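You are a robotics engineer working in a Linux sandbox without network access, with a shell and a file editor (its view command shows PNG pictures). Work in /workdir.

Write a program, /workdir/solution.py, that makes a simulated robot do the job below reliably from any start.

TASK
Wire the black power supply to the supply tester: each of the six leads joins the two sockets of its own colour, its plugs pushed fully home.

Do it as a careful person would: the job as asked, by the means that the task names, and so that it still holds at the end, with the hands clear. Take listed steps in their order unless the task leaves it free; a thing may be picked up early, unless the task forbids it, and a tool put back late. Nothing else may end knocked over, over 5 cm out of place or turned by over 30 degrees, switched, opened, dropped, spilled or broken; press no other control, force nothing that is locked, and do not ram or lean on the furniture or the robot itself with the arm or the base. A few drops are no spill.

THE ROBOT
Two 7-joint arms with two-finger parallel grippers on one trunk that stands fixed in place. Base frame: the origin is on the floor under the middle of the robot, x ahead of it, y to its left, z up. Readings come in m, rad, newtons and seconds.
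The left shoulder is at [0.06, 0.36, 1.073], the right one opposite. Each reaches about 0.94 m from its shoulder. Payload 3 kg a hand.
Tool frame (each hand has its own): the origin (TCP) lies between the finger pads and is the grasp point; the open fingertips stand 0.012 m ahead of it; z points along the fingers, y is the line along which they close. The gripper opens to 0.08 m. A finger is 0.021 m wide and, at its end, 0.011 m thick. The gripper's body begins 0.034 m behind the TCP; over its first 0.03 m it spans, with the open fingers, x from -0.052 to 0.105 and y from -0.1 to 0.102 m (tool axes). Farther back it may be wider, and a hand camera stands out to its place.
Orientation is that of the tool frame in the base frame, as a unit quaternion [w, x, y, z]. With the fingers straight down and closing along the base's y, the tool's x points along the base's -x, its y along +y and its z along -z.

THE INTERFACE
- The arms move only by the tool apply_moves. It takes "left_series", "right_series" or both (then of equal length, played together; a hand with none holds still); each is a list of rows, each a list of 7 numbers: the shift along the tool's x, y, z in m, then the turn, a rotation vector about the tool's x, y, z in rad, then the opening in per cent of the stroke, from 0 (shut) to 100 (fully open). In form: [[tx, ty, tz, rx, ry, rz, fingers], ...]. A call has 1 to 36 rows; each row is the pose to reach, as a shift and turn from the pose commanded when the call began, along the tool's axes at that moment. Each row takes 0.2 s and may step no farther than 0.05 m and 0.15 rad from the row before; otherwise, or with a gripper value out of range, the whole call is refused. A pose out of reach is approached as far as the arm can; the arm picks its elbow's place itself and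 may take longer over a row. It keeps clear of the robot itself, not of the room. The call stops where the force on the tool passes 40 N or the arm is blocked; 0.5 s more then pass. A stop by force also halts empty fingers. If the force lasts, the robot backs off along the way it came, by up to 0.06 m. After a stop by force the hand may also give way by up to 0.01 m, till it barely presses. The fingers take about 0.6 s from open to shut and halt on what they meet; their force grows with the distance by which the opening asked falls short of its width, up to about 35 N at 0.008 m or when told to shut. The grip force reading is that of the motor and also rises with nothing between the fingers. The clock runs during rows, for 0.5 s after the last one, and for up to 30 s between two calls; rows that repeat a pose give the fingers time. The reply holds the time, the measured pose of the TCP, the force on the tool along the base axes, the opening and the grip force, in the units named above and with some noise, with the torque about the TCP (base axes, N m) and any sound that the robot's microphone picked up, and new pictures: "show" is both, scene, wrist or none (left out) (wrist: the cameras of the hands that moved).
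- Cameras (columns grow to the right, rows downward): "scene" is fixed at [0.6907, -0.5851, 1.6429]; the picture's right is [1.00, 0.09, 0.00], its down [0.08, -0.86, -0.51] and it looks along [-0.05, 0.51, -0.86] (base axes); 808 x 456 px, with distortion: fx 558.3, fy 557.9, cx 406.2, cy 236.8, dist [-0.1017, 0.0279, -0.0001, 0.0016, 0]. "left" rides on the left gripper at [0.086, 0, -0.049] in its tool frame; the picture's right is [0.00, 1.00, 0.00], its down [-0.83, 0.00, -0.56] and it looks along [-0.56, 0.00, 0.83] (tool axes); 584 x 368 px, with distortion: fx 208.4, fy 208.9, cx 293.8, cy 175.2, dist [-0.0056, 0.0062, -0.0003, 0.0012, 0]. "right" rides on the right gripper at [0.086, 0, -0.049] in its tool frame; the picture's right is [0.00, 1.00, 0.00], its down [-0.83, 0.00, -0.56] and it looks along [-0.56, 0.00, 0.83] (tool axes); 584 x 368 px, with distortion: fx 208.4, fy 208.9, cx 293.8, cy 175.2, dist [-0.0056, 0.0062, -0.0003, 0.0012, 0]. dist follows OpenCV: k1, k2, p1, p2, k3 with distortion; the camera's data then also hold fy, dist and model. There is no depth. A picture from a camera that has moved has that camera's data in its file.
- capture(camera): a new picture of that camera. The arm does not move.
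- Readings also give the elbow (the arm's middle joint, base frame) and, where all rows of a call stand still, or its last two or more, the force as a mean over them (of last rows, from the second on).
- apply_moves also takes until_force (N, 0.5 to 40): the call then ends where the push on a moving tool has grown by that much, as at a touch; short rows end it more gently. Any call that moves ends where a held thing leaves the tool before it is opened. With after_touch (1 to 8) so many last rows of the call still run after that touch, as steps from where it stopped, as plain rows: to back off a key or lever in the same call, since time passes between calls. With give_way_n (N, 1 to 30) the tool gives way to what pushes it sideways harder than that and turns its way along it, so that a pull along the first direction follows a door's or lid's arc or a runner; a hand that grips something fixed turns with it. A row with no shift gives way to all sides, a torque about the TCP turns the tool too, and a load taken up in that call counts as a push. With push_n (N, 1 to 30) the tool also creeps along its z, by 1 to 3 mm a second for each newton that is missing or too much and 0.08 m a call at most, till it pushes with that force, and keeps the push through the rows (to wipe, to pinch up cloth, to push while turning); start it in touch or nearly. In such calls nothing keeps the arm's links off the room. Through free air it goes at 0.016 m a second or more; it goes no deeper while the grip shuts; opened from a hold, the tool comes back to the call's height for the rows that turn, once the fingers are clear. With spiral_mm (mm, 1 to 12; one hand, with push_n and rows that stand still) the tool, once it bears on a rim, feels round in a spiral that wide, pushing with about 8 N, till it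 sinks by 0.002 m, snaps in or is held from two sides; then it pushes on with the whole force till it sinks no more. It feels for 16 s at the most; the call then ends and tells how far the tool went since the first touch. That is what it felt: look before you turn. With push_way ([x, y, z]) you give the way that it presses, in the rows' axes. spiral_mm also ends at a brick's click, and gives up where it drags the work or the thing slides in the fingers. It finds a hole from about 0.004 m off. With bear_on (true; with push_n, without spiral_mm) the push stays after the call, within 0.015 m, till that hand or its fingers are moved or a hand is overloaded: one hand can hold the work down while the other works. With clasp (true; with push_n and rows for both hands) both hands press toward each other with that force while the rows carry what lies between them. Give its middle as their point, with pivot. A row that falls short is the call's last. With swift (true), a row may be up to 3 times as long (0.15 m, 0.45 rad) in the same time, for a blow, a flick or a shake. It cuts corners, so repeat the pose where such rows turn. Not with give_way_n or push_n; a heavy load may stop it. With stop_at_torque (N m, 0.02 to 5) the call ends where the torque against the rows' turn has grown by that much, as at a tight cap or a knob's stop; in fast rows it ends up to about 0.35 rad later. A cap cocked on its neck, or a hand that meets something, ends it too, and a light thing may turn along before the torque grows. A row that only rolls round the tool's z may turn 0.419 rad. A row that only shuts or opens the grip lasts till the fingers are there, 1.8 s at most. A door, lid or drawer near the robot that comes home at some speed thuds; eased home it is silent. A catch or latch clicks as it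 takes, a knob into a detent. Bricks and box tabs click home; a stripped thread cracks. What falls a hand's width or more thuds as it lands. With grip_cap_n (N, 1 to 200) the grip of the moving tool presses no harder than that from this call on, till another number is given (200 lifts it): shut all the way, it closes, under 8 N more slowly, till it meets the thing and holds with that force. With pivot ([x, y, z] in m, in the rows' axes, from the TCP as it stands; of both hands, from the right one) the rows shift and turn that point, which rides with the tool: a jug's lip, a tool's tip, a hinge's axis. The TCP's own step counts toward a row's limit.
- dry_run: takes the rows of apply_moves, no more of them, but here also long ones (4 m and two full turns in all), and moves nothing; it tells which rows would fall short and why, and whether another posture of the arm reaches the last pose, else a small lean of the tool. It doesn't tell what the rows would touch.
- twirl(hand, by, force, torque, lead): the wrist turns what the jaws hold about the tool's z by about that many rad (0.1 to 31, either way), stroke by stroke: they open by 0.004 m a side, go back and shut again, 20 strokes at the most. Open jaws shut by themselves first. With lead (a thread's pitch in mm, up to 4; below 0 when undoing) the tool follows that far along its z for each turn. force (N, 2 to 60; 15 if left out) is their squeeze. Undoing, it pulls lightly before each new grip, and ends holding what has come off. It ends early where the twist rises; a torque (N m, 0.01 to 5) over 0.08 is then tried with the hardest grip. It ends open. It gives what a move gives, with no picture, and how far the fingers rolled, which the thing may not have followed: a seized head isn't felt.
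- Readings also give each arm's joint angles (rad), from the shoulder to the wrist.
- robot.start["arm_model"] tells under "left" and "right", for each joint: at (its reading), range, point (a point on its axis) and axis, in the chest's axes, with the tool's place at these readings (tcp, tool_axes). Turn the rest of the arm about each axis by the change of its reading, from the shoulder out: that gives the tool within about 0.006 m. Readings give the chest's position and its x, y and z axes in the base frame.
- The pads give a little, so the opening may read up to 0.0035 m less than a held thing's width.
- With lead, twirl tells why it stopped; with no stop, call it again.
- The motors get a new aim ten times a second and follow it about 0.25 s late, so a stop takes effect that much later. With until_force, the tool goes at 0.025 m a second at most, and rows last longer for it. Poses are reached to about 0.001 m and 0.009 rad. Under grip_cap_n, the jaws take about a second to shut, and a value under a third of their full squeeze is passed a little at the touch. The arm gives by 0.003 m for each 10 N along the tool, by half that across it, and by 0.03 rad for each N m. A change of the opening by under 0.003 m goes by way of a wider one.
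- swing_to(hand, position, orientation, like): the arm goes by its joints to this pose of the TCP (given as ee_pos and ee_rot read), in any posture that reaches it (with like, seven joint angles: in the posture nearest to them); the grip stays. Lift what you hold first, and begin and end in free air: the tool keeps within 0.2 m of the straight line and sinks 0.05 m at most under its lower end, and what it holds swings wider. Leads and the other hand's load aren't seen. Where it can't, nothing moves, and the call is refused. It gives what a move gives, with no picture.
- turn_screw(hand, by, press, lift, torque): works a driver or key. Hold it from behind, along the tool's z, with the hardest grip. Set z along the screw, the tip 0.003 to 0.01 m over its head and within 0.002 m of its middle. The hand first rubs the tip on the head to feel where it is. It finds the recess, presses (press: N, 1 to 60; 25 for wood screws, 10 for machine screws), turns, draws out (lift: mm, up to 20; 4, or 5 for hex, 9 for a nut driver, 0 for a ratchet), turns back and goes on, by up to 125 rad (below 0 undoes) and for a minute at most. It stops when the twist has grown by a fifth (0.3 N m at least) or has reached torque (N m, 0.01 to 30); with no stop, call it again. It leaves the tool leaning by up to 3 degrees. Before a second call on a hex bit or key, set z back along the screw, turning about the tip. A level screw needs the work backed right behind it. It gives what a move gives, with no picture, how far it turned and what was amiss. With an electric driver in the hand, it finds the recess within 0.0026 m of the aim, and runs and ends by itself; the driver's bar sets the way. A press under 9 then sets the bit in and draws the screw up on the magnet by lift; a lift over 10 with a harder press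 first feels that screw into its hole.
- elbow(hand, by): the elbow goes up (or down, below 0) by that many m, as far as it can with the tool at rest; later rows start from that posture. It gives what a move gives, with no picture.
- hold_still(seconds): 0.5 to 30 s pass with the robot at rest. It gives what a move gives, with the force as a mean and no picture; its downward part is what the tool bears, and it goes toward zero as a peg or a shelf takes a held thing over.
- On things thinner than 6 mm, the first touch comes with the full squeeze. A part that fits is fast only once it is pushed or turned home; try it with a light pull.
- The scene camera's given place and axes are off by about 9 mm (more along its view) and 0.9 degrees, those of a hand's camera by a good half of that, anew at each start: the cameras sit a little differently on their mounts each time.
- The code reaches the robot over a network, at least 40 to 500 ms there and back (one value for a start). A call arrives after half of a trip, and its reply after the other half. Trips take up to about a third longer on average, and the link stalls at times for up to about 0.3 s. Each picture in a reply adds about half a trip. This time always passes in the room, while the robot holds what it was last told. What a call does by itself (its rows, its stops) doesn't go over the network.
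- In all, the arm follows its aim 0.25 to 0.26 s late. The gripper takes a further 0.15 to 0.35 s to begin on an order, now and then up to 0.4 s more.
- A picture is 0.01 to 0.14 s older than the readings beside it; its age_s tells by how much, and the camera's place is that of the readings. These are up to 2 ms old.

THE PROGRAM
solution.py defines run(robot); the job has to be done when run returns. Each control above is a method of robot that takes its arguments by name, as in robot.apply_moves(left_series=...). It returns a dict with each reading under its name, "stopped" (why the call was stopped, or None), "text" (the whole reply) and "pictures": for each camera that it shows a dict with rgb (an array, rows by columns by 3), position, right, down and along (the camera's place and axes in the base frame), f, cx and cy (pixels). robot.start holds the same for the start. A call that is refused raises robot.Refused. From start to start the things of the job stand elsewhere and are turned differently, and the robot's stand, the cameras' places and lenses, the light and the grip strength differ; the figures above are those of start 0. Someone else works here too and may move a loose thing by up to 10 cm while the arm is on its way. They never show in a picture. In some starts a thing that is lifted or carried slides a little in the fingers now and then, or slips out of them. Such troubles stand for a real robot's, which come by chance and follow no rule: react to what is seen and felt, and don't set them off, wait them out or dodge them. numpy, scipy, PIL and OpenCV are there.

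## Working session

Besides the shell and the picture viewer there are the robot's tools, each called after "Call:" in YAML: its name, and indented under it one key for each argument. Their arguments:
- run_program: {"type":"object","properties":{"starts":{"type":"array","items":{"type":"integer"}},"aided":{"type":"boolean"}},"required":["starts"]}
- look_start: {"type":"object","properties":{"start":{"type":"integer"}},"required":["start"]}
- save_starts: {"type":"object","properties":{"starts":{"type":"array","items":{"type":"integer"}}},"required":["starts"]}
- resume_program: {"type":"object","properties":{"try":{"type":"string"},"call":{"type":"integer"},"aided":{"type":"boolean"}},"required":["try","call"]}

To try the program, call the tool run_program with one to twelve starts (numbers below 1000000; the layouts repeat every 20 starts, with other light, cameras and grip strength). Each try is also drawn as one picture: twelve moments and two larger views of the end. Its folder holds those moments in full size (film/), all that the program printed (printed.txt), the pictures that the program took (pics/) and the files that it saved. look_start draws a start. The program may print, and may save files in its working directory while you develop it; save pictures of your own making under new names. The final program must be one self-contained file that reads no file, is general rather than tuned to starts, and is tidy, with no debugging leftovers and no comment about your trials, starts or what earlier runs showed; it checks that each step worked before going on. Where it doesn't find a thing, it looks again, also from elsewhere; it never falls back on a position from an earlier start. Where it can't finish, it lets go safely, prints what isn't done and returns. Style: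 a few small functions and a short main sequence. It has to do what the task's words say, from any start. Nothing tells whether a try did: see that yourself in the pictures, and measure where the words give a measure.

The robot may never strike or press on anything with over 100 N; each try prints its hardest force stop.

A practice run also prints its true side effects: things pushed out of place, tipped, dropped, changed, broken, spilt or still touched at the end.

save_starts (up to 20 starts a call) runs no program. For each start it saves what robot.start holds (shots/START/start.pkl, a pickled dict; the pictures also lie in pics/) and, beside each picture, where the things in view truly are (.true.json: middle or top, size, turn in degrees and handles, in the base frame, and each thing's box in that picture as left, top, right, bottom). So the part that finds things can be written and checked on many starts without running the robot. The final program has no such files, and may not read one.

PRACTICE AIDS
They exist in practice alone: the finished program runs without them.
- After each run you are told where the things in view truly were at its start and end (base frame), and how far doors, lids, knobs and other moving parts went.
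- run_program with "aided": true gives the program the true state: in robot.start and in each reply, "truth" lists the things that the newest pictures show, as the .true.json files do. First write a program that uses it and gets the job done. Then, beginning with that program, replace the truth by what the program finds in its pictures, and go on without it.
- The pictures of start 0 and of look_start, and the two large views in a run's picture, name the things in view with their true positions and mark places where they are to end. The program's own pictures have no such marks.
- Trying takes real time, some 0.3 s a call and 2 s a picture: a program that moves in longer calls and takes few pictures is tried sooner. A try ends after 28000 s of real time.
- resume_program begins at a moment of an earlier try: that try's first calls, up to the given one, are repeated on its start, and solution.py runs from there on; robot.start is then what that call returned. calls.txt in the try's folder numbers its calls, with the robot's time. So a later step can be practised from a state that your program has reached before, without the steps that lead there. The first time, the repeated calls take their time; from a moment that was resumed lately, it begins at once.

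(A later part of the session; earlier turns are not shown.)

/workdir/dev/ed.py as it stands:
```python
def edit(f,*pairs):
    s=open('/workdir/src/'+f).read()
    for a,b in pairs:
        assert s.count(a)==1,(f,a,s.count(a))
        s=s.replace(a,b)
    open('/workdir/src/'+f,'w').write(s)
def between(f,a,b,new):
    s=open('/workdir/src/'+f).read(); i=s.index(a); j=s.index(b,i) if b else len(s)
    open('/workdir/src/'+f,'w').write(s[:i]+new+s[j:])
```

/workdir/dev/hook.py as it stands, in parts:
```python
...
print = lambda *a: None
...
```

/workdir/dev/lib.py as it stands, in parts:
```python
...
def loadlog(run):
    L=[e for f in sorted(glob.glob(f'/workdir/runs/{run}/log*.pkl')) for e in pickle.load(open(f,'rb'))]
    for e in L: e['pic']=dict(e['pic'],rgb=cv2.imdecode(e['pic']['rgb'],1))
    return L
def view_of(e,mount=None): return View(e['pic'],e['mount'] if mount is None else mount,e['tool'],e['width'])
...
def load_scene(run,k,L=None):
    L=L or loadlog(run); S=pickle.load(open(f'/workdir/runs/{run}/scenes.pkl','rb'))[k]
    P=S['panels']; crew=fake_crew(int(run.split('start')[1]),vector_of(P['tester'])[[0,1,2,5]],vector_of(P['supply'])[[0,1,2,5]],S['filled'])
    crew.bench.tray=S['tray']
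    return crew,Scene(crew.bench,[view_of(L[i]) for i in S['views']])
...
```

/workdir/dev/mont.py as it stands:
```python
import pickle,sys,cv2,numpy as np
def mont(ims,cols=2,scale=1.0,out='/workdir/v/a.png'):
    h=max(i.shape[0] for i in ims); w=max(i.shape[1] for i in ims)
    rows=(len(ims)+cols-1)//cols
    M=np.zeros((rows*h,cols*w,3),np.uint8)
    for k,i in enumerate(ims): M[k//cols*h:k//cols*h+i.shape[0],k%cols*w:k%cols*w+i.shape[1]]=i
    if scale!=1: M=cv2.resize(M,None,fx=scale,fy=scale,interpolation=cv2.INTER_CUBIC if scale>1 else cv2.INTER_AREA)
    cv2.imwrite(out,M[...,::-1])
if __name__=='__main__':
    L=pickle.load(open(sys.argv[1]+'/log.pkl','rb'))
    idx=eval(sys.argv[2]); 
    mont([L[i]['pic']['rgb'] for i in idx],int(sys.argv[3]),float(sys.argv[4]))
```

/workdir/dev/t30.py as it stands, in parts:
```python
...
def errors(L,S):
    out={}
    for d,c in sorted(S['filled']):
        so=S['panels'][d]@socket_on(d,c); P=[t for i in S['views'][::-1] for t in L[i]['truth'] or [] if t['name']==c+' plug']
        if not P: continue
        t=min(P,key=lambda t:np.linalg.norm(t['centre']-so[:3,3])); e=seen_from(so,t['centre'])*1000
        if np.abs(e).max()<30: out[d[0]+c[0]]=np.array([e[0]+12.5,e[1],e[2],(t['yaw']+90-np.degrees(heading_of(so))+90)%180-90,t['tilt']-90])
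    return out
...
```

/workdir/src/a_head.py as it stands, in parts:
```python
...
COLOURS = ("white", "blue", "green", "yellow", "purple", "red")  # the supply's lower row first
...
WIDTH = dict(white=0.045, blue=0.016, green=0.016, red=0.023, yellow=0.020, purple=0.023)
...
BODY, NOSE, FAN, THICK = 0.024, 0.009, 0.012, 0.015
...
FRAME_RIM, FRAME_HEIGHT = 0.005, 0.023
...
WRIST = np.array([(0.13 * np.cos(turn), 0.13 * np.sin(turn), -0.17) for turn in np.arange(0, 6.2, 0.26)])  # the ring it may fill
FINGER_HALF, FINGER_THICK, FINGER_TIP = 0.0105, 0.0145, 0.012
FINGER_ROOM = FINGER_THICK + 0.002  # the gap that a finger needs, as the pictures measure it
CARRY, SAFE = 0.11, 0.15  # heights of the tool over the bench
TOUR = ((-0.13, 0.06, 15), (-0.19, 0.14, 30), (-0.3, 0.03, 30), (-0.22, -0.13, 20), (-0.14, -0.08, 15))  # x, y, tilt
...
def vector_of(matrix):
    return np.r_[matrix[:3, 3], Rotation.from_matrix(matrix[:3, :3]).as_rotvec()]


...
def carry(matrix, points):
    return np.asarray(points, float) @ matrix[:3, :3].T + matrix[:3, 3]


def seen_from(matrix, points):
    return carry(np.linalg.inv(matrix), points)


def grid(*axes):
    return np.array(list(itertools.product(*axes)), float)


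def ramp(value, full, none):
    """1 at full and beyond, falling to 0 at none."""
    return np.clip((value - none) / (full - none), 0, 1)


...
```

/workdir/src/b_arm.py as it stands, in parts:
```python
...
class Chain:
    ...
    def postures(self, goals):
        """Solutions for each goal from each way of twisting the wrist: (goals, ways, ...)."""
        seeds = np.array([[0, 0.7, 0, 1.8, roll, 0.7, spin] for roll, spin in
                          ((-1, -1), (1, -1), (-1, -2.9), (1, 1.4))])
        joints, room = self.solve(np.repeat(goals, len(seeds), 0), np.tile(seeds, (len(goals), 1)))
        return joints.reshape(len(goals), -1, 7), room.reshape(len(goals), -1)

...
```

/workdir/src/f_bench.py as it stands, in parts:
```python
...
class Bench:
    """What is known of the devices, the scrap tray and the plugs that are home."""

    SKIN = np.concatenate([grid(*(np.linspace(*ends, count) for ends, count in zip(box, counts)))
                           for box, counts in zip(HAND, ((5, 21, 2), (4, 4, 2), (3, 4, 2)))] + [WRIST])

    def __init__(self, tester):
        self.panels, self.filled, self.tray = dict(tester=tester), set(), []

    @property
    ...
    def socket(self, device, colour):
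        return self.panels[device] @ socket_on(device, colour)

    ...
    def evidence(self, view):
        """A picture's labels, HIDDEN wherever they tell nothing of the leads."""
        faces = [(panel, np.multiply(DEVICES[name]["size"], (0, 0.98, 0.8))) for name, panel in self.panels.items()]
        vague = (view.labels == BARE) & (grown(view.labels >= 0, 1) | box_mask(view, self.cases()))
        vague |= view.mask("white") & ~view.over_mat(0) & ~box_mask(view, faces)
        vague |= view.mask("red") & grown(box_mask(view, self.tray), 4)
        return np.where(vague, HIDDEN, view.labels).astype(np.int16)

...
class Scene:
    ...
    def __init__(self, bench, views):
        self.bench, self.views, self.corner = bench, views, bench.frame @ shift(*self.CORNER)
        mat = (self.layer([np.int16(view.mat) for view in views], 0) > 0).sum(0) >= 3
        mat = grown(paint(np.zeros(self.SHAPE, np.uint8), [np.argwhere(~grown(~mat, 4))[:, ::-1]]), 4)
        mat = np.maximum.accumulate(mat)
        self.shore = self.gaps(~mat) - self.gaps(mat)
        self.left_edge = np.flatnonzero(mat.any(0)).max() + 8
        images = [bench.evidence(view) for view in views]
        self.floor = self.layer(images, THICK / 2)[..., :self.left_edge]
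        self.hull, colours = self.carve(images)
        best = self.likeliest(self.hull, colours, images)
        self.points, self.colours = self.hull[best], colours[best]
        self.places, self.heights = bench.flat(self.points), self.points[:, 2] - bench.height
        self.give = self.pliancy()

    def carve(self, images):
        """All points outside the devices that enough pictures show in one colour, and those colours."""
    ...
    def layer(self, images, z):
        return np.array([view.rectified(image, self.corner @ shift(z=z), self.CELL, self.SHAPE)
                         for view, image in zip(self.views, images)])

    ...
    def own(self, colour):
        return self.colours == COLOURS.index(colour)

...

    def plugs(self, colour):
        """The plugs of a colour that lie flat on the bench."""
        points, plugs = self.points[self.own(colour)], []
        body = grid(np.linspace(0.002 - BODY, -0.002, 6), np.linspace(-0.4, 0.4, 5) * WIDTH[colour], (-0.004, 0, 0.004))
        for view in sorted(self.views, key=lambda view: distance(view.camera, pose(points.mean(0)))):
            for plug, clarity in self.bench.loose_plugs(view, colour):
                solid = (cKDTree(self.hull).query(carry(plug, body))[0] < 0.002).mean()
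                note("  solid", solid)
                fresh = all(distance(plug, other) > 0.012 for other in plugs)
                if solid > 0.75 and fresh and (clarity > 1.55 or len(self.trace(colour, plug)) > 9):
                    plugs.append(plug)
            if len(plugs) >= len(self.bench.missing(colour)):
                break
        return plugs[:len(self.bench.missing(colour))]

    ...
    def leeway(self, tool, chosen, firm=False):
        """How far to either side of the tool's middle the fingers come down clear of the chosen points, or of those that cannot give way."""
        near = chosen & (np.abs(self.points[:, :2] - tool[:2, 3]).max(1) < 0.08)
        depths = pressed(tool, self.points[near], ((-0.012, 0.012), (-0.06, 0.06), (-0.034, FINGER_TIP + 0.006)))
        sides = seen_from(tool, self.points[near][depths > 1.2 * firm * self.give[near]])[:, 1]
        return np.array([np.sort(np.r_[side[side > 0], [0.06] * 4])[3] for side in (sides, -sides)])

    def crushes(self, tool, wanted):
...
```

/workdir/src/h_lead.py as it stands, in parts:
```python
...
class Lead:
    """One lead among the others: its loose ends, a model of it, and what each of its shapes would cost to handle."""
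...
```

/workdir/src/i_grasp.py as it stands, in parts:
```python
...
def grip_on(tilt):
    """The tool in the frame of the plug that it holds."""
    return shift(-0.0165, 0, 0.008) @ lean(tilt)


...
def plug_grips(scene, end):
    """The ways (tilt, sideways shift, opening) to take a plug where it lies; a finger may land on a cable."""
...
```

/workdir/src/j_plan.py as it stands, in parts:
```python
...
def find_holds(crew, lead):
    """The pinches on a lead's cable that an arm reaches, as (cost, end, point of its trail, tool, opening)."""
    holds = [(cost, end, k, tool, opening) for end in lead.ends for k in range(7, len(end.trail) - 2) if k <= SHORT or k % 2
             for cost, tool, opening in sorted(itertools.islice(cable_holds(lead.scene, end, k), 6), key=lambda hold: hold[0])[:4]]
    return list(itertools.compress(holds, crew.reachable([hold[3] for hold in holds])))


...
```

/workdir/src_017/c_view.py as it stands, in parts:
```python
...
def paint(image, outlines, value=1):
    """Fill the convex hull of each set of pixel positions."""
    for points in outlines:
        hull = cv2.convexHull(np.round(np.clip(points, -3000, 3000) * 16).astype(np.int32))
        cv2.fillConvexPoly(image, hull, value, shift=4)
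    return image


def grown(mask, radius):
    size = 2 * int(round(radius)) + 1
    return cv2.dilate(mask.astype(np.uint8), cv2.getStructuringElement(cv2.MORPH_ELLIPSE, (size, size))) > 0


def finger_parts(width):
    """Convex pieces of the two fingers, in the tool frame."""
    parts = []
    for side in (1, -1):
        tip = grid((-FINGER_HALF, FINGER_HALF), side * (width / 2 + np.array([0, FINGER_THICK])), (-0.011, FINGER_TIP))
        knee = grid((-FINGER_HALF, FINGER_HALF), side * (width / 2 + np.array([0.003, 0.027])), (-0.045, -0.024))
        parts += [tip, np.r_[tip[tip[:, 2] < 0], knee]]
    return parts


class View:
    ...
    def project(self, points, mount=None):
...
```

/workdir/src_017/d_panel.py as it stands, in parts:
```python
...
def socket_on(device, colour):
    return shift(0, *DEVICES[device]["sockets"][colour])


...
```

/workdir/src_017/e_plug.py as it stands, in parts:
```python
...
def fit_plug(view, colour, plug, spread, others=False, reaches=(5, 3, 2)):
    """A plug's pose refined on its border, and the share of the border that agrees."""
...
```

```bash
cd /workdir; for r in 012 014 016; do echo == $r; grep -v "solid\|grips\|travel\|\] plug \|track" runs/${r}_start18/notes.txt | cut -c1-170 | head -24 | grep -v "STATE down\|STATE    up"; done; ls -la runs/01[179]*/log*.pkl | awk '{print $5,$9}' | tr '\n' ' '
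```

```text
== 012
[1 396 v-1] STATE begin sb -1.7,-1.8,0.5 y2 t-1 | sw -1.7,-1.8,0.5 y1 t0 | tb -3.1,-1.0,1.5 y-1 t-3 | tw -6.4,1.4,-1.5 y-7 t6
[7 408 v-1]    apply_moves None stopped in row 6 (right hand): the force on the tool passed its limit at 40 N (the readings are from after the []
[7 408 v-1] pinch 0.054 False [ 0.006   0.0022 -0.01  ] 0.7952 [ 0.3 -0.4 -0.2]
[7 408 v-1] CRASH most recent call last):
  File "solution.py", line 1510, in run
    _run(Spy(robot))
    ~~~~^^^^^^^^^^^^
  File "solution.py", line 1456, in run
    for d,c in (('tester','white'),('tester','blue'),('supply','white')): reseat(crew,d,c)
                                                                          ~~~~~~^^^^^^^^^^
  File "solution.py", line 1438, in reseat
    w=pinch(arm,tool,WIDTH[c]+.009,.004); state(arm,bench,'gripped %.4f'%w)
  File "solution.py", line 1208, in pinch
    raise Setback("the fingers came down on something")
<run_path>.Setback: the fingers came down on something

[7 408 v-1] cpu 0.1499
== 014
[1 396 v-1] STATE begin sb -1.7,-1.8,0.5 y2 t-1 | sw -1.7,-1.8,0.5 y1 t0 | tb -3.1,-1.0,1.5 y-1 t-3 | tw -6.4,1.4,-1.5 y-7 t6
[8 409 v-1] pinch 0.062 True [0.0004 0.0016 0.0003] 0.7834 [-1.5 -1.3  2.2]
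[10 413 v-1] STATE gripped 0.0460 sb -1.7,-1.8,0.5 y2 t-1 | sw -1.7,-1.8,0.5 y1 t0 | tb -3.1,-1.0,0.5 y-1 t2 | tw -6.4,1.4,-1.5 y-7 t6
[11 415 v-1]    apply_moves None stopped in row 4 (right hand): the force on the tool passed its limit at 40 N (the readings are from after the []
[11 415 v-1] REPUSH tester white False [ 0.004   0.0009  0.0024 -0.0106 -0.0021  0.0087] [ 1.0689 -1.0523  0.2   ]
[12 416 v-1] STATE pushed sb -1.7,-1.8,0.5 y2 t-1 | sw -1.7,-1.8,0.5 y1 t0 | tb 0.4,1.2,0.5 y-2 t2 | tw -2.2,1.4,-0.5 y-4 t4
[13 419 v-1] AGAIN None [ 0.004   0.0009  0.0024 -0.0106 -0.0021  0.0087] [-30.1639   5.1377   3.1   ]
[14 420 v-1] STATE again sb -1.7,-1.8,0.5 y2 t-1 | sw -1.7,-1.8,0.5 y1 t0 | tb 0.4,1.2,0.5 y-2 t2 | tw -2.2,1.4,-0.5 y-4 t4
[18 426 v-1] STATE after sb -1.7,-1.8,0.5 y2 t-1 | sw -1.7,-1.8,0.5 y1 t0 | tb 0.4,1.2,0.5 y-2 t1 | tw -2.2,1.4,-0.5 y-7 t4
[35 456 v0] pinch 0.033 True [ 0.0001 -0.0007  0.0001] 0.7835 [ 1.1 -0.2  0. ]
[37 459 v0] STATE gripped 0.0144 sb -1.7,-1.8,0.5 y2 t-1 | sw -1.7,-1.8,0.5 y1 t0 | tb 1.7,-3.1,0.5 y-1 t0 | tw -1.0,-0.8,-0.5 y-6 t4
[38 461 v0] REPUSH tester blue False [ 0.0004  0.0027 -0.0006 -0.0023 -0.0033  0.0016] [-16.5807  -1.8471   3.4   ]
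[39 462 v0] STATE pushed sb -1.7,-1.8,0.5 y2 t-1 | sw -1.7,-1.8,0.5 y1 t0 | tb 2.4,-2.4,0.5 y-1 t0 | tw -1.0,-0.8,-0.5 y-6 t4
[40 464 v0]    apply_moves None stopped in row 5 (right hand): the force on the tool passed its limit at 44 N (the readings are from after the []
[40 464 v0] AGAIN None [ 0.0006  0.0029 -0.0005 -0.0033 -0.0079  0.004 ] [-4.9257  2.0851  2.1   ]
[41 465 v0] STATE again sb -1.7,-1.8,0.5 y2 t-1 | sw -1.7,-1.8,0.5 y1 t0 | tb 3.1,-3.1,0.5 y0 t0 | tw -1.0,-0.8,-0.5 y-7 t4
[45 472 v0] STATE after sb -1.7,-1.8,0.5 y2 t-1 | sw -1.7,-1.8,0.5 y1 t0 | tb 2.4,-2.4,0.5 y0 t0 | tw -1.0,-0.8,-0.5 y-7 t4
[62 501 v1] pinch 0.033 True [ 0.0014 -0.0002  0.0009] 0.7834 [ 0.5  0.5 -0.5]
[64 504 v1] STATE gripped 0.0147 sb -1.7,-1.8,0.5 y3 t-1 | sw -1.7,-1.8,0.5 y1 t0 | tb 2.2,-3.2,-0.5 y-2 t3 | tw -0.5,-0.9,-0.5 y-7 t4
[65 506 v1] REPUSH tester blue False [ 0.0013  0.0026  0.0001 -0.0083 -0.0092  0.0087] [-19.2471  -2.7639   2.4   ]
== 016
[1 396 v-1] STATE begin sb -1.7,-1.8,0.5 y2 t-1 | sw -1.7,-1.8,0.5 y1 t0 | tb -3.1,-1.0,1.5 y-1 t-3 | tw -6.4,1.4,-1.5 y-7 t6
[10 413 v0] pinch 0.062 True [ 0.0002 -0.001   0.0004] 0.7832 [-0.8 -0.5  0.9]
[12 416 v0] STATE gripped 0.0453 sb -1.7,-1.8,0.5 y2 t-1 | sw -1.7,-1.8,0.5 y1 t0 | tb -0.7,0.5,0.5 y-2 t-1 | tw -4.4,0.8,-1.5 y-4 t6
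[17 424 v0]    apply_moves pop None []
[21 429 v0] PULL tester white -0.4:0.3 -0.7:3.5 -0.7:5.6 -3.1:5.2 -7.1:-0.3pop -8.1:0.8 -9.0:-0.7 -11.5:-0.8 -12.9:-0.0
[22 430 v0] STATE pulled sb -1.7,-1.8,0.5 y2 t-1 | sw -1.7,-1.8,0.5 y1 t0 | tb -0.7,0.5,0.5 y-2 t-1 | tw -16.4,1.4,-2.5 y-2 t6
[25 439 v1] sight [0.8 0.7 0.3] 0.0445
[25 439 v1] hold 0.8452 [-1.   0.1  0.1] [ -0.4 -12.   -1. ] err [0.5 0.7 1.5] 2 tilt 98
[30 451 v1] ready [-0.0132  0.0003  0.0005  0.003   0.0015  0.0025] [-0.1  0.6 -0.1]
[31 456 v1]    apply_moves snap stopped in row 4 (right hand): it sank and bears again, or is held from two sides; the commanded pose is now t ['the right tool went since
[31 456 v1] pushed True [ 0.0041  0.0012  0.0002 -0.0058  0.0015 -0.0064] [ 2.1 -0.6  0.2]
[34 460 v1] STATE again sb -1.7,-1.8,0.5 y3 t-1 | sw -1.7,-1.8,0.5 y1 t0 | tb -1.6,1.8,0.5 y-3 t-1 | tw -1.1,0.7,-1.5 y-1 t5
[36 492 v1] STATE later sb -1.7,-1.8,0.5 y3 t-1 | sw -1.7,-1.8,0.5 y1 t0 | tb -1.6,1.8,0.5 y-3 t-1 | tw -1.1,0.7,-1.5 y-1 t5
[38 525 v1] STATE later sb -1.7,-1.8,0.5 y3 t-1 | sw -1.7,-1.8,0.5 y1 t0 | tb -1.6,1.8,0.5 y-3 t-1 | tw -1.1,0.7,-1.5 y-1 t5
[49 550 v2] pinch 0.062 True [-0.0001  0.      0.0003] 0.7732 [-1.1 -0.3  0.4]
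[51 552 v2] STATE gripped 0.0443 sb -1.2,-1.0,-0.5 y2 t2 | sw -0.6,-0.2,0.5 y1 t0 | tb -1.6,1.8,0.5 y-3 t-1 | tw -1.1,0.7,-0.5 y-1 t5
[60 566 v2] PULL supply white -0.1:3.7 -0.6:3.8 -1.6:4.1 -2.8:4.5 -4.4:4.6 -6.5:4.9 -8.0:4.7 -9.1:4.5 -10.4:4.7
[61 567 v2] STATE pulled sb -9.0,-1.7,-0.5 y4 t2 | sw -11.9,-0.3,0.5 y1 t1 | tb -1.6,1.8,0.5 y-3 t-1 | tw -1.1,0.7,-0.5 y-1 t5
[63 569 v2]    apply_moves None stopped in row 1 (right hand): the force on the tool changed by as much as was asked; the commanded pose now l []
[63 569 v2] CRASH  ~~~~~~~^^^^^^^^^^^^^^^^^^^^^^^^^^^^^^^^^^^
  File "solution.py", line 1329, in plug_in
    view = arm.look(raised(arm.aim, bench.height + CARRY), sighting, until_force=5)
  File "solution.py", line 247, in look
    self.go(*goals, **options)
18133740 runs/019_start0/log00.pkl 17354028 runs/019_start0/log01.pkl 5159724 runs/019_start0/log02.pkl 18229141 runs/019_start5/log00.pkl 17331725 runs/019_start5/log01.pkl 16854870 runs/019_start5/log02.pkl 19267838 runs/019_start6/log00.pkl 18738573 runs/019_start6/log01.pkl 16401870 runs/019_start6/log02.pkl 17827032 runs/019_start8/log00.pkl 17185419 runs/019_start8/log01.pkl 9752737 runs/019_start8/log02.pkl 
```

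```bash
cd /workdir/dev; cat show.py crop.py | head -40; python show.py 019_start0 "[34,33]" 1 1.6 && echo ok
```

```text
from lib import *
L=loadlog(sys.argv[1]); idx=eval(sys.argv[2]); ims=[]
for i in idx:
    im=L[i]['pic']['rgb'].copy(); cv2.putText(im,'v%d c%s'%(i,L[i]['call']),(5,20),0,0.6,(0,255,255),2); ims.append(im)
    if len(sys.argv)>5: ims.append(labimg(view_of(L[i])))
mont(ims,int(sys.argv[3]),float(sys.argv[4]))
# crop.py RUN "[views]" x y z half cols : crops round a bench point
from lib import *
L=loadlog(sys.argv[1]); S=pickle.load(open(f'/workdir/runs/{sys.argv[1]}/scenes.pkl','rb'))[-1]; F=S['panels']['tester']; ims=[]
p=carry(F,[float(x) for x in sys.argv[3:6]]); half=float(sys.argv[6])
for i in eval(sys.argv[2]):
    v=view_of(L[i]); c=v.project(p); r=half*v.scale(p); k=190/r
    im=cv2.warpAffine(L[i]['pic']['rgb'],np.array([[k,0,190-k*c[0]],[0,k,190-k*c[1]]]),(380,380),flags=cv2.INTER_CUBIC)
    cv2.putText(im,'v%d'%i,(5,20),0,0.6,(0,255,255),2); ims.append(im)
mont(ims,int(sys.argv[7]),1.0)
ok
```

View /workdir/v/a.png

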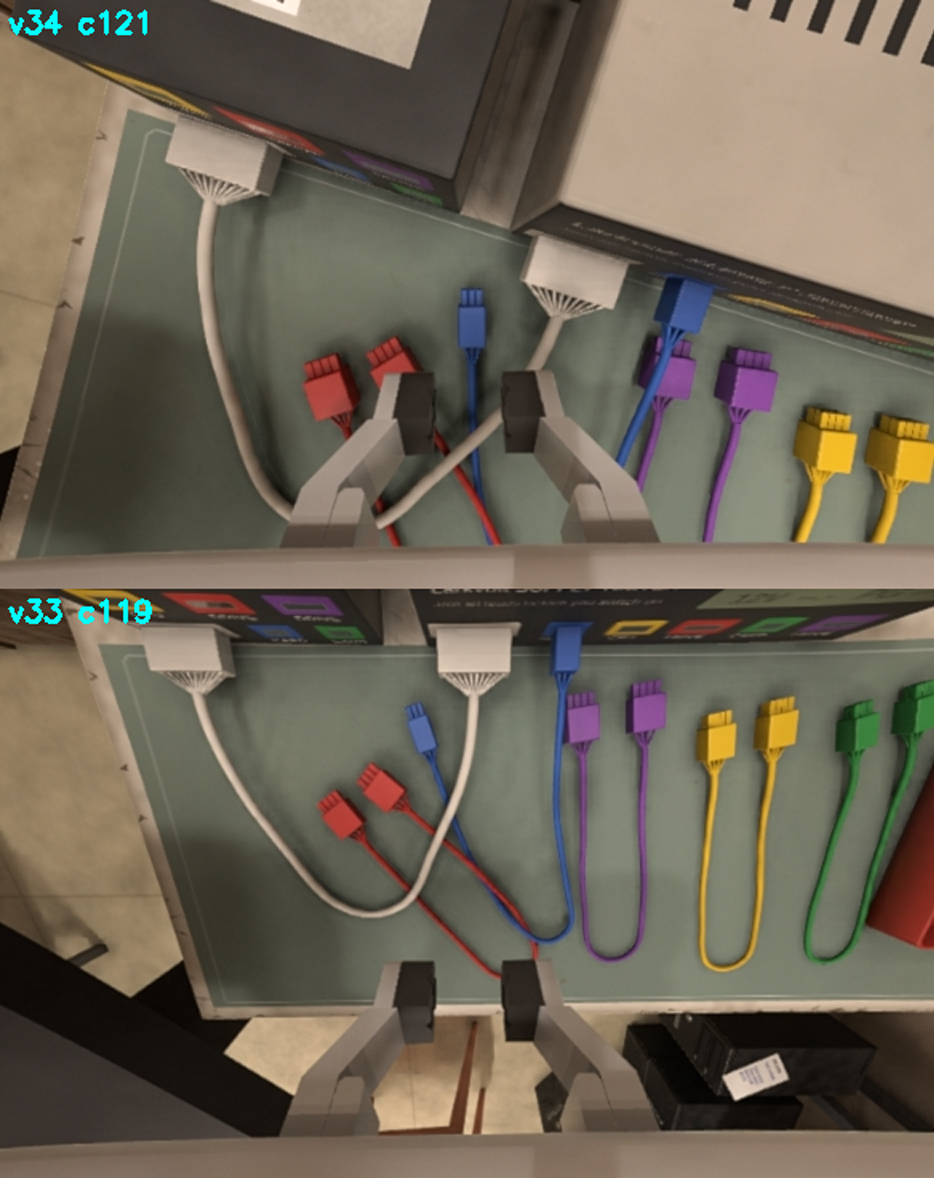

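```bash
cd /workdir/dev; cat > t42.py <<'E'
from lib import *
from t30 import errors
note=lambda *a:None
import lib; lib.note=note
rows=[]
for run in sys.argv[1:]:
    L=loadlog(run); SS=pickle.load(open(f'/workdir/runs/{run}/scenes.pkl','rb'))
    for k,S in enumerate(SS):
        if k%2==0 and k<len(SS)-1: continue
        E=errors(L,S); V=[view_of(L[i]) for i in S['views']]
        for d,c in sorted(S['filled']):
            n=d[0]+c[0]
            if n not in E: continue
            so=S['panels'][d]@socket_on(d,c); out=[]
            for v in V:
                fr=paint(np.zeros(v.labels.shape,np.uint8),[v.project(carry(so,grid((0,),np.array([-1,1])*(WIDTH[c]/2+FRAME_RIM+.001),(-.0125,.0125))))])>0
                p,share=fit_plug(v,c,so,(0.002,0.002,0.0005,0.01,0.03,0.1),fr,(5,3,2))
                e=vector_of(between(so,p)); m=seen_from(so,carry(p,(-BODY,0,0)))
                out.append((share,m[1]*1000,np.degrees(e[5]),e[0]*1000))
            rows.append((run,k,n,E[n],np.array(out)))
pickle.dump(rows,open('/workdir/cache/t42.pkl','wb'))
for run,k,n,e,o in rows:
    tail=e[1]-11.5*np.sin(np.radians(e[3]))
    g=o[o[:,0]>.5]
    est=np.median(g,0) if len(g) else np.zeros(4)
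    if abs(e[3])>3.5 or abs(est[2])>3 or not len(g): print(run[4:],k,n,'true x%.1f y%.1f yaw%.0f'%(e[0],e[1],e[3]),'| n',len(g),'tail %.1f yaw %.1f x %.1f'%tuple(est[1:]),o[:,2].round(0),o[:,0].round(1))
print(len(rows))
E
timeout 550 python t42.py 019_start0 019_start5 019_start6 2>&1 | tail -70 | cut -c1-170
```

```text
start0 7 sw true x-1.9 y0.9 yaw1 | n 0 tail 0.0 yaw 0.0 x 0.0 [ 0. -1. -0. -0. -0.] [0.4 0.5 0.  0.  0. ]
start0 7 tb true x-1.6 y1.2 yaw-1 | n 1 tail 1.4 yaw -6.0 x -3.5 [ 1. -6. -0. -0. -0.] [0.5 0.8 0.  0.  0.5]
start0 7 tw true x-5.1 y3.6 yaw-7 | n 1 tail 3.7 yaw -5.9 x -2.5 [-8. -6. -0. -0. -1.] [0.4 0.6 0.  0.  0.5]
start0 9 sb true x-1.6 y1.3 yaw1 | n 1 tail -1.3 yaw 4.4 x 0.8 [1. 4. 0. 0. 0.] [0.5 0.7 0.  0.  0. ]
start0 9 sw true x-1.6 y1.4 yaw2 | n 0 tail 0.0 yaw 0.0 x 0.0 [2. 0. 0. 0. 0.] [0.4 0.2 0.  0.  0. ]
start0 9 tw true x-4.6 y3.7 yaw-7 | n 3 tail 3.6 yaw -7.0 x -3.7 [-8. -0.  0.  0. -7.] [0.6 0.6 0.  0.  0.9]
start0 11 sw true x-1.9 y0.6 yaw2 | n 0 tail 0.0 yaw 0.0 x 0.0 [-1. -0.  0.  0.  0.] [0.2 0.2 0.  0.  0. ]
start0 11 sy true x-1.2 y1.2 yaw-0 | n 1 tail -3.2 yaw 12.2 x -1.6 [ 0. 12.  0.  0.  0.] [0.  0.6 0.  0.  0. ]
start0 11 tb true x-1.6 y1.3 yaw-1 | n 1 tail 1.8 yaw -6.0 x -4.1 [ 3. -6.  0.  0. -1.] [0.5 0.7 0.  0.  0.5]
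start0 11 tw true x-5.1 y3.8 yaw-7 | n 1 tail 3.2 yaw -1.7 x -4.6 [-9. -2.  0.  0. -8.] [0.5 0.7 0.  0.  0.4]
start0 13 tw true x-3.5 y3.1 yaw-7 | n 3 tail 3.6 yaw -6.0 x -2.1 [-12.  -1.   0.   0.  -6.] [0.6 0.9 0.  0.  0.5]
start0 15 sw true x-1.6 y0.9 yaw2 | n 0 tail 0.0 yaw 0.0 x 0.0 [-0. -0.  0.  0.  0.] [0.3 0.3 0.  0.  0. ]
start0 15 sy true x-0.9 y1.5 yaw1 | n 0 tail 0.0 yaw 0.0 x 0.0 [ 0. -1.  0.  0.  0.] [0.  0.5 0.  0.  0. ]
start0 15 tb true x-1.3 y1.4 yaw0 | n 1 tail 0.7 yaw -4.8 x -0.1 [ 3. -5.  0.  0.  0.] [0.5 0.7 0.  0.  0.4]
start0 15 tw true x-4.6 y3.8 yaw-7 | n 1 tail 2.6 yaw -1.2 x -4.4 [-9. -1.  0.  0. -8.] [0.4 0.7 0.  0.  0.4]
start0 15 ty true x-1.2 y1.7 yaw-1 | n 3 tail 0.7 yaw -3.1 x 0.8 [-3. -7.  0.  0.  2.] [0.7 0.7 0.  0.  0.6]
start0 17 sw true x-1.5 y0.8 yaw2 | n 0 tail 0.0 yaw 0.0 x 0.0 [-1. -3. -0. -0. -0.] [0.3 0.1 0.  0.  0. ]
start0 17 tb true x-1.5 y1.4 yaw-1 | n 1 tail 0.9 yaw -5.3 x -0.1 [ 0. -5. -0. -0.  0.] [0.5 0.7 0.  0.  0.5]
start0 17 tw true x-4.9 y3.8 yaw-8 | n 2 tail 3.0 yaw -4.5 x -4.2 [-9. -0. -0. -0. -8.] [0.4 0.6 0.  0.  0.6]
start0 17 ty true x-2.1 y2.4 yaw-5 | n 3 tail 2.6 yaw -5.9 x -0.1 [-6. -8. -0. -0. -2.] [0.6 0.7 0.  0.  0.6]
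start0 18 sw true x-2.1 y0.7 yaw2 | n 0 tail 0.0 yaw 0.0 x 0.0 [ 0. -7.  0.  0.  0.] [0.  0.1 0.  0.  0. ]
start0 18 tb true x-1.8 y1.4 yaw-1 | n 1 tail 1.2 yaw -6.0 x -0.8 [ 3. -6.  0.  0.  1.] [0.5 0.7 0.  0.  0.5]
start0 18 tp true x-1.5 y1.1 yaw-1 | n 2 tail 0.7 yaw -4.0 x 0.6 [-3. -5.  0.  0.  2.] [0.7 0.7 0.  0.  0.5]
start0 18 tw true x-5.1 y3.9 yaw-8 | n 2 tail 2.9 yaw -4.7 x -4.4 [-9. -1.  0.  0. -9.] [0.4 0.7 0.  0.  0.6]
start0 18 ty true x-2.4 y2.4 yaw-5 | n 3 tail 2.2 yaw -3.4 x -0.3 [-3. -8.  0.  0. -2.] [0.6 0.6 0.  0.  0.5]
start5 11 sb true x0.2 y-1.4 yaw1 | n 2 tail -1.1 yaw 4.1 x 0.5 [2. 7. 0. 0. 0.] [0.6 0.7 0.  0.  0. ]
start5 11 sw true x-0.6 y-0.6 yaw1 | n 0 tail 0.0 yaw 0.0 x 0.0 [ 0. -0.  0.  0.  0.] [0.  0.5 0.  0.  0. ]
start5 13 sb true x0.3 y-2.0 yaw1 | n 2 tail -1.2 yaw 3.8 x 0.3 [3. 5. 0. 0. 0.] [0.6 0.7 0.  0.  0. ]
start5 13 tw true x-0.4 y-1.1 yaw0 | n 0 tail 0.0 yaw 0.0 x 0.0 [ 3. -2.  0.  0.  0.] [0.3 0.3 0.  0.  0. ]
start5 15 sb true x0.1 y-1.1 yaw1 | n 1 tail -1.6 yaw 4.9 x 0.1 [1. 5. 0. 0. 0.] [0.4 0.7 0.  0.  0. ]
start5 15 tw true x0.2 y-0.9 yaw0 | n 0 tail 0.0 yaw 0.0 x 0.0 [ 1. -4.  0.  0.  0.] [0.2 0.3 0.  0.  0. ]
start5 15 ty true x0.2 y-1.1 yaw-1 | n 1 tail 0.6 yaw -3.7 x -0.7 [ 0. -4.  0.  0.  4.] [0.4 0.6 0.  0.  0.5]
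start5 17 tb true x1.4 y0.1 yaw1 | n 1 tail 0.5 yaw -3.7 x 0.6 [-1. -4. -0. -0. -3.] [0.5 0.5 0.  0.  0.5]
start5 17 ty true x1.4 y0.3 yaw-1 | n 1 tail 1.2 yaw -4.7 x 0.4 [-5. -5. -0. -0. -1.] [0.4 0.6 0.  0.  0.4]
start5 19 sb true x-0.6 y-1.4 yaw1 | n 2 tail -1.3 yaw 4.2 x 0.4 [4. 5. 0. 0. 0.] [0.6 0.7 0.  0.  0. ]
start5 19 sw true x-0.9 y-1.3 yaw0 | n 0 tail 0.0 yaw 0.0 x 0.0 [ 0. -4.  0.  0.  0.] [0.  0.2 0.  0.  0. ]
start5 19 sy true x-1.6 y-3.6 yaw9 | n 1 tail -3.4 yaw 9.0 x -2.8 [0. 9. 0. 0. 0.] [0.  0.7 0.  0.  0. ]
start5 19 ty true x0.4 y-0.7 yaw-1 | n 1 tail 0.9 yaw -3.1 x -0.6 [ 2. -3.  0.  0.  2.] [0.4 0.6 0.  0.  0.5]
start5 21 sw true x-0.5 y-0.8 yaw1 | n 0 tail 0.0 yaw 0.0 x 0.0 [-0. -1. -0. -0. -0.] [0.  0.3 0.  0.  0. ]
start5 21 sy true x-2.0 y-3.8 yaw12 | n 1 tail -5.4 yaw 14.0 x -2.3 [-0. 14. -0. -0. -0.] [0.  0.6 0.  0.  0. ]
start5 21 tw true x-0.1 y-0.5 yaw-0 | n 0 tail 0.0 yaw 0.0 x 0.0 [-1. -1. -0. -0. -0.] [0.3 0.5 0.  0.  0. ]
start5 21 ty true x-0.3 y0.1 yaw-1 | n 1 tail 1.4 yaw -5.8 x -0.5 [-6. -6. -0. -0.  2.] [0.4 0.5 0.  0.  0.4]
start5 23 sy true x-1.8 y-4.0 yaw16 | n 2 tail -6.5 yaw 11.1 x -3.1 [11. 10. -0. -0. 13.] [0.5 0.6 0.  0.  0.6]
start5 23 tp true x0.6 y0.5 yaw-0 | n 0 tail 0.0 yaw 0.0 x 0.0 [ 0.  0.  0.  0. -3.] [0.  0.  0.  0.  0.5]
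start5 23 ty true x0.6 y1.2 yaw-1 | n 1 tail 1.0 yaw -3.6 x 0.1 [-2. -4.  0.  0.  1.] [0.4 0.7 0.  0.  0.4]
start5 25 sy true x-1.8 y-4.2 yaw15 | n 3 tail -6.6 yaw 12.5 x -1.2 [12. 11.  0.  0. 15.] [0.5 0.7 0.  0.  0.7]
start5 25 tp true x1.0 y-0.2 yaw-0 | n 0 tail 0.0 yaw 0.0 x 0.0 [-0. -0. -0. -0. -2.] [0.  0.  0.  0.  0.5]
start5 25 ty true x0.8 y0.5 yaw-1 | n 1 tail 1.1 yaw -3.2 x 0.5 [-4. -3. -0. -0. -3.] [0.4 0.6 0.  0.  0.4]
start6 3 tb true x0.3 y0.4 yaw-0 | n 2 tail 0.9 yaw -3.7 x 0.7 [-2. -5. -0. -0. -0.] [0.5 0.6 0.  0.  0.5]
start6 5 tb true x0.1 y0.3 yaw-0 | n 1 tail 0.6 yaw -4.1 x 0.5 [-1. -4.  0.  0. -2.] [0.5 0.6 0.  0.  0.5]
start6 7 sw true x-0.1 y-0.2 yaw0 | n 0 tail 0.0 yaw 0.0 x 0.0 [-1.  1.  0.  3. -2.] [0.4 0.4 0.  0.4 0.4]
start6 7 tb true x0.5 y0.3 yaw-0 | n 2 tail 0.9 yaw -4.1 x 0.6 [-3. -5. -0. -0. -5.] [0.5 0.6 0.  0.  0.5]
start6 9 tb true x0.4 y-0.1 yaw-0 | n 1 tail 0.8 yaw -3.3 x 0.6 [-1. -3. -0. -0. -4.] [0.4 0.6 0.  0.  0.5]
start6 13 tb true x0.2 y-0.4 yaw-1 | n 2 tail 0.7 yaw -3.9 x 1.0 [-2. -4.  0.  0. -4.] [0.5 0.6 0.  0.  0.6]
start6 15 sb true x-1.1 y-1.1 yaw-0 | n 2 tail 4.1 yaw -6.1 x -0.2 [-7. -5. -0. -0. -0.] [0.6 0.7 0.  0.  0. ]
start6 15 sw true x-2.4 y-2.5 yaw6 | n 1 tail -1.6 yaw -0.6 x -4.4 [-0. -1. -0. -0. -0.] [0.  0.6 0.  0.  0. ]
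start6 15 tw true x-0.5 y-2.1 yaw-1 | n 0 tail 0.0 yaw 0.0 x 0.0 [-2. -0.  0.  0.  1.] [0.4 0.5 0.  0.  0.5]
start6 17 sb true x-2.2 y-0.6 yaw-2 | n 2 tail 4.2 yaw -6.5 x -0.7 [-7. -6. -0. -0. -0.] [0.5 0.7 0.  0.  0. ]
start6 17 sw true x-2.8 y-2.7 yaw6 | n 0 tail 0.0 yaw 0.0 x 0.0 [-0. -0. -0. -0. -0.] [0.  0.5 0.  0.  0. ]
start6 17 tb true x-0.7 y-1.9 yaw-1 | n 1 tail -0.8 yaw 3.5 x 0.4 [-0.  3. -0. -0.  1.] [0.4 0.7 0.  0.  0.4]
start6 17 ty true x-0.5 y-1.0 yaw0 | n 1 tail 1.1 yaw -8.7 x -0.7 [ 2. -9. -0. -0.  2.] [0.4 0.5 0.  0.  0.5]
start6 19 sb true x-2.1 y-0.4 yaw-3 | n 2 tail 5.1 yaw -8.1 x -1.5 [-8. -8. -0. -0. -0.] [0.5 0.7 0.  0.  0. ]
start6 19 sw true x-2.7 y-2.5 yaw6 | n 0 tail 0.0 yaw 0.0 x 0.0 [-0.  7. -0. -0. -0.] [0.  0.3 0.  0.  0. ]
start6 21 sb true x-1.6 y0.0 yaw-3 | n 2 tail 1.3 yaw -5.2 x -1.0 [ -0. -10.   0.   0.  -8.] [0.6 0.6 0.  0.  0.4]
start6 21 sw true x-2.4 y-2.0 yaw6 | n 1 tail -3.1 yaw 7.0 x -1.2 [8. 7. 0. 0. 4.] [0.2 0.6 0.  0.  0.3]
start6 23 sb true x-2.0 y-0.6 yaw-2 | n 0 tail 0.0 yaw 0.0 x 0.0 [-7. -6.  0.  0.  0.] [0.2 0.4 0.  0.  0. ]
start6 23 sw true x-2.0 y-3.4 yaw6 | n 0 tail 0.0 yaw 0.0 x 0.0 [0. 5. 0. 0. 0.] [0.  0.3 0.  0.  0. ]
start6 24 sb true x-1.9 y0.6 yaw-2 | n 0 tail 0.0 yaw 0.0 x 0.0 [-3. -1. -0. -0. -5.] [0.3 0.4 0.  0.  0.4]
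start6 24 sw true x-2.6 y-1.5 yaw6 | n 1 tail -2.7 yaw 6.4 x -1.4 [ 5.  6. -0. -0. -1.] [0.2 0.6 0.  0.  0.3]
182
```

```bash
cd /workdir/dev; cat > t43.py <<'E'
from lib import *
from t30 import errors
import lib; lib.note=lambda *a:None
rows=[]
for run in sys.argv[1:]:
    L=loadlog(run); SS=pickle.load(open(f'/workdir/runs/{run}/scenes.pkl','rb'))
    for k,S in enumerate(SS):
        E=errors(L,S)
        if not E: continue
        crew,sc=load_scene(run,k,L)
        images=[crew.bench.evidence(v) for v in sc.views]; hull,col=sc.carve(images)
        for d,c in sorted(S['filled']):
            n=d[0]+c[0]
            if n not in E: continue
            so=S['panels'][d]@socket_on(d,c)
            P=[seen_from(so,p) for p in (hull[col==COLOURS.index(c)],sc.points[sc.own(c)])]
            rows.append((run,k,n,c,E[n],[p[(np.abs(p)<(.07,.045,.02)).all(1)] for p in P]))
pickle.dump(rows,open('/workdir/cache/t43_%s.pkl'%sys.argv[1],'wb'))
E
(timeout 550 python t43.py 019_start0 019_start5 &  timeout 550 python t43.py 019_start6 019_start8; wait) 2>&1 | tail -5
cat > t44.py <<'E'
from lib import *
rows=[r for f in glob.glob('/workdir/cache/t43_*.pkl') for r in pickle.load(open(f,'rb'))]
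for w in (0,1):
  for x0,x1 in ((-.024,-.012),(-.04,-.03),(-.044,-.034),(-.036,-.016)):
    errs={'w':[],'o':[]}
    for run,k,n,c,e,P in rows:
        p=P[w]; p=p[(p[:,0]>x0)&(p[:,0]<x1)&(np.abs(p[:,1])<WIDTH[c]/2+.01)&(np.abs(p[:,2])<.008)]
        tr=e[1]+(1000*(x0+x1)/2+12.5)*np.sin(np.radians(e[3]))
        errs['w' if c=='white' else 'o'].append((p[:,1].mean()*1000-tr) if len(p)>8 else np.nan)
    print(w,x0,x1,*['%s nan %d p50 %.1f p90 %.1f max %.1f |'%(k,np.isnan(v).sum(),*np.nanpercentile(np.abs(v),(50,90,100))) for k,v in errs.items()])
E
python t44.py
```

```text
0 -0.024 -0.012 w nan 69 p50 0.5 p90 13.0 max 19.4 | o nan 96 p50 0.7 p90 1.5 max 4.6 |
0 -0.04 -0.03 w nan 67 p50 0.5 p90 4.8 max 7.0 | o nan 96 p50 0.5 p90 1.3 max 1.7 |
0 -0.044 -0.034 w nan 62 p50 0.4 p90 3.2 max 6.3 | o nan 96 p50 0.5 p90 1.2 max 2.1 |
0 -0.036 -0.016 w nan 61 p50 0.7 p90 6.7 max 17.4 | o nan 96 p50 0.6 p90 1.3 max 2.9 |
1 -0.024 -0.012 w nan 84 p50 12.8 p90 19.1 max 20.0 | o nan 98 p50 4.4 p90 7.4 max 8.8 |
1 -0.04 -0.03 w nan 69 p50 1.3 p90 3.0 max 4.8 | o nan 97 p50 0.6 p90 1.6 max 2.7 |
1 -0.044 -0.034 w nan 65 p50 0.6 p90 2.2 max 3.2 | o nan 96 p50 0.5 p90 1.5 max 2.6 |
1 -0.036 -0.016 w nan 70 p50 4.4 p90 12.4 max 14.8 | o nan 96 p50 2.2 p90 4.8 max 6.0 |
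```

```bash
cd /workdir; cp -r src src_019; cd dev; cat > e1.py <<'E'
from ed import *
edit('b_arm.py',("((-1, -1), (1, -1), (-1, -2.9), (1, 1.4))])","((-1, 0.7, -1), (1, 0.7, -1), (-1, 0.7, -2.9), (1, 0.7, 1.4), (2.3, -0.3, 0.9), (-2, -0.3, -1.5))])"),
 ("[0, 0.7, 0, 1.8, roll, 0.7, spin] for roll, spin in","(0, 0.7, 0, 1.8, *wrist) for wrist in"))
edit('f_bench.py',
 ("self.panels, self.filled, self.tray = dict(tester=tester), set(), []","self.panels, self.filled, self.tray, self.mat = dict(tester=tester), set(), [], False"),
 ('"""What is known of the devices, the scrap tray and the plugs that are home."""','"""What is known of the devices, the mat, the scrap tray and the plugs that are home."""'),
 ("""        mat = (self.layer([np.int16(view.mat) for view in views], 0) > 0).sum(0) >= 3
        mat = grown(paint(np.zeros(self.SHAPE, np.uint8), [np.argwhere(~grown(~mat, 4))[:, ::-1]]), 4)
        mat = np.maximum.accumulate(mat)
""","""        bench.mat |= ~grown((self.layer([np.int16(view.mat) for view in views], 0) > 0).sum(0) < 3, 4)
        mat = np.maximum.accumulate(grown(paint(np.zeros(self.SHAPE, np.uint8), [np.argwhere(bench.mat)[:, ::-1]]), 4))
"""),
 ("""        sides = seen_from(tool, self.points[near][depths > 1.2 * firm * self.give[near]])[:, 1]
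        return np.array([np.sort(np.r_[side[side > 0], [0.06] * 4])[3] for side in (sides, -sides)])
""","""        _, y, z = seen_from(tool, self.points[near]).T
        gaps = np.abs(y) - np.maximum(0, KNEE * ramp(z, -0.024, -0.011) - self.give[near])
        met = depths > 1.2 * firm * self.give[near]
        return np.array([np.sort(np.r_[gaps[met & side], [0.06] * 4])[3] for side in (y > 0, y < 0)])
"""),
 ("""    def plugs(self, colour):""",'''    def skew(self, device, colour):
        """How far to the left of its socket's axis the neck of a seated plug is; 0 if it is not seen."""
        points = seen_from(self.bench.socket(device, colour), self.points[self.own(colour)])
        neck = (np.abs(points + (BODY + FAN + 0.003, 0, 0)) < (0.005, 0.016, 0.008)).all(1)
        return points[neck, 1].mean() if neck.sum() > 8 else 0.0

    def plugs(self, colour):'''))
edit('a_head.py',("FINGER_HALF, FINGER_THICK, FINGER_TIP = 0.0105, 0.0145, 0.012\n","FINGER_HALF, FINGER_THICK, FINGER_TIP = 0.0105, 0.0145, 0.012\nKNEE = 0.0125  # how much thicker a finger is further up\n"))
edit('c_view.py',("np.array([0.003, 0.027])","np.array([0.003, FINGER_THICK + KNEE])"))
E
python e1.py; cat pl.py; cat > t45.py <<'E'
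from lib import *
rows=[r for f in sorted(glob.glob('/workdir/cache/t43_*.pkl')) for r in pickle.load(open(f,'rb'))]
out=[]
for run,k,n,c,e,P in rows:
    p=P[1]; neck=(np.abs(p+(BODY+FAN+.003,0,0))<(.005,.016,.008)).all(1)
    if neck.sum()>8:
        s=p[neck,1].mean()*1000; out.append((abs(e[3]),abs(s),run[9:],k,n))
for lo,hi in ((0,2.5),(2.5,4.5),(4.5,5.5),(5.5,30)):
    v=np.array([o[1] for o in out if lo<=o[0]<hi]); print(lo,hi,len(v),np.percentile(v,(0,10,50,90,97,100)).round(1))
print([ (round(o[0]),round(o[1],1),*o[2:]) for o in out if o[0]<4.5 and o[1]>3])
E
python t45.py; timeout 500 python pl.py 019_start0:3:blue 019_start6:13:blue 2>&1 | grep -v "solid\|^plug" | cut -c1-200
```

```text
# pl.py RUN:scene[:colour] ... draws the planner's choice
from lib import *
import lib,re
lib.note=lambda *a: None
ims=[];Ls={}
for a in sys.argv[1:]:
    run,k,*c=a.split(':'); run=run if '_' in run else '011_start'+run; k=int(k)
    if run not in Ls: Ls={run:loadlog(run)}
    crew,scene=load_scene(run,k,Ls[run])
    if not c:
        txt=open(f'/workdir/runs/{run}/notes.txt').read(); c=[re.search(r'SCENE %d .*?ENDS (\w+)'%k,txt,re.S)[1]]
    t=time.time(); lead=Lead(scene,c[0]); t1=time.time()
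    print(a,c[0],'carries',[(o.device[0]+str(int(o.end.first)),float(round(o.cost,3))) for o in carry_options(crew,lead,[])[::7]],[''.join('.#'[int(x)] for x in e.covered) if e.covered.any() else '' for e in lead.ends],end=' ')
    t2=time.time()
    try: move=next(moves(crew,lead,[]),None)
    except Setback as e: move=None; print(e)
    print(type(move).__name__,move and round(move.cost,3),getattr(move,'k',''),'t %.1f %.1f'%(t1-t,time.time()-t2))
    im=draw_plan(crew,lead,move); cv2.putText(im,a,(5,20),0,0.6,(0,255,255),2); ims.append(im)
mont(ims,2,1.0)
0 2.5 252 [0.  0.1 0.6 1.4 1.9 2.8]
2.5 4.5 7 [0.2 0.5 2.4 3.3 4.  4.3]
4.5 5.5 2 [4.1 4.2 4.4 4.7 4.7 4.7]
5.5 30 21 [ 2.7  4.9  7.1 11.1 11.8 12.2]
[(4, np.float64(4.3), '0', 16, 'ty')]
019_start0:3:blue blue carries [] ['..........###...####..............................'] Haul 1.234 27 t 1.2 7.8
019_start6:13:blue blue carries [] ['....####....#.................##.......#....##....'] Haul 0.489 9 t 0.9 6.0
```

View /workdir/v/a.png

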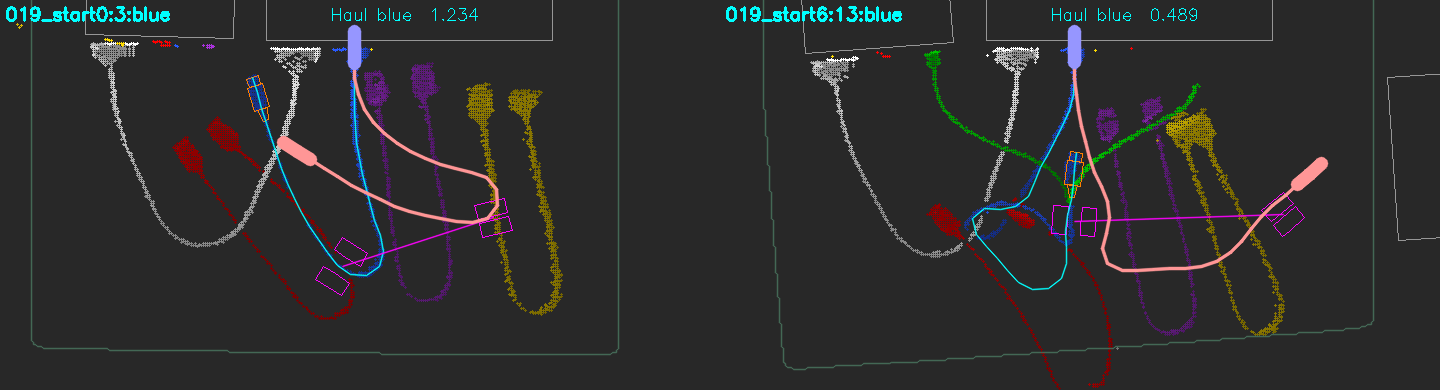

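```bash
cd /workdir/dev; cat > t46.py <<'E'
from lib import *
import lib
lib.note=lambda *a:None
run,k,c=sys.argv[1].split(':'); crew,sc=load_scene(run,int(k)); lead=Lead(sc,c)
lib.note=print
for e in lead.ends:
    plug_grips(sc,e)
    tool=e.plug@grip_on(30); p=seen_from(tool,sc.points[sc.own('white')]); g=sc.give[sc.own('white')]
    s=(np.abs(p[:,0])<.02)&(np.abs(p[:,1])<.045)
    print(np.c_[p[s],g[s]][::4].round(3))
H=find_holds(crew,lead); print([(h[2],round(float(h[0]),2)) for h in H])
E
python t46.py 019_start0:3:blue
```

```text
  grips True 30 [0.009 0.036] False False 0.0053648743562444146
  grips True 35 [0.007 0.036] False True 0.005603290344174422
  grips True 40 [0.006 0.036] False True 0.005435750018880886
[[-0.016  0.026 -0.022  0.006]
 [-0.015  0.024 -0.023  0.006]
 [-0.012  0.027 -0.021  0.005]
 [-0.005  0.034 -0.017  0.004]
 [-0.017  0.022 -0.027  0.006]
 [-0.014  0.024 -0.025  0.006]
 [-0.011  0.027 -0.023  0.005]
 [-0.007  0.03  -0.021  0.005]
 [ 0.019  0.044 -0.006  0.   ]
 [-0.017  0.018 -0.029  0.006]
 [-0.014  0.021 -0.027  0.006]
 [-0.011  0.022 -0.025  0.006]
 [-0.007  0.028 -0.023  0.005]
 [-0.001  0.032 -0.019  0.004]
 [ 0.003  0.034 -0.018  0.004]
 [ 0.018  0.043 -0.009  0.   ]
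 [-0.013  0.021 -0.029  0.006]
 [-0.009  0.025 -0.026  0.005]
 [-0.003  0.031 -0.023  0.005]
 [ 0.002  0.033 -0.02   0.004]
 [ 0.005  0.034 -0.018  0.004]
 [ 0.01   0.038 -0.016  0.003]
 [ 0.013  0.039 -0.014  0.003]
 [ 0.016  0.04  -0.012  0.002]
 [-0.006  0.025 -0.027  0.005]
 [ 0.002  0.03  -0.023  0.004]
 [ 0.006  0.034 -0.02   0.004]
 [ 0.012  0.038 -0.017  0.003]
 [ 0.017  0.04  -0.014  0.002]
 [ 0.011  0.035 -0.02   0.003]
 [ 0.017  0.04  -0.016  0.002]
 [ 0.017  0.037 -0.019  0.003]]
[(25, 0.01), (25, 0.02), (25, 0.03), (25, 0.03), (27, 0.01), (27, 0.01), (27, 0.01), (27, 0.01), (29, 0.06), (29, 0.1), (29, 0.1), (29, 0.1), (31, 0.01), (31, 0.01), (31, 0.01), (31, 0.03), (33, 0.06), (33, 0.06), (33, 0.07), (33, 0.07), (35, 0.06), (35, 0.06), (35, 0.06), (35, 0.06), (37, 0.05), (37, 0.05), (37, 0.06), (37, 0.06), (39, 0.0), (39, 0.05), (39, 0.05), (39, 0.05), (41, 0.0), (41, 0.03), (41, 0.04), (41, 0.04), (43, 0.0), (43, 0.0), (43, 0.0), (43, 0.0), (45, 0.0), (45, 0.0), (45, 0.0), (45, 0.0), (47, 0.0), (47, 0.0), (47, 0.0), (47, 0.0)]
```

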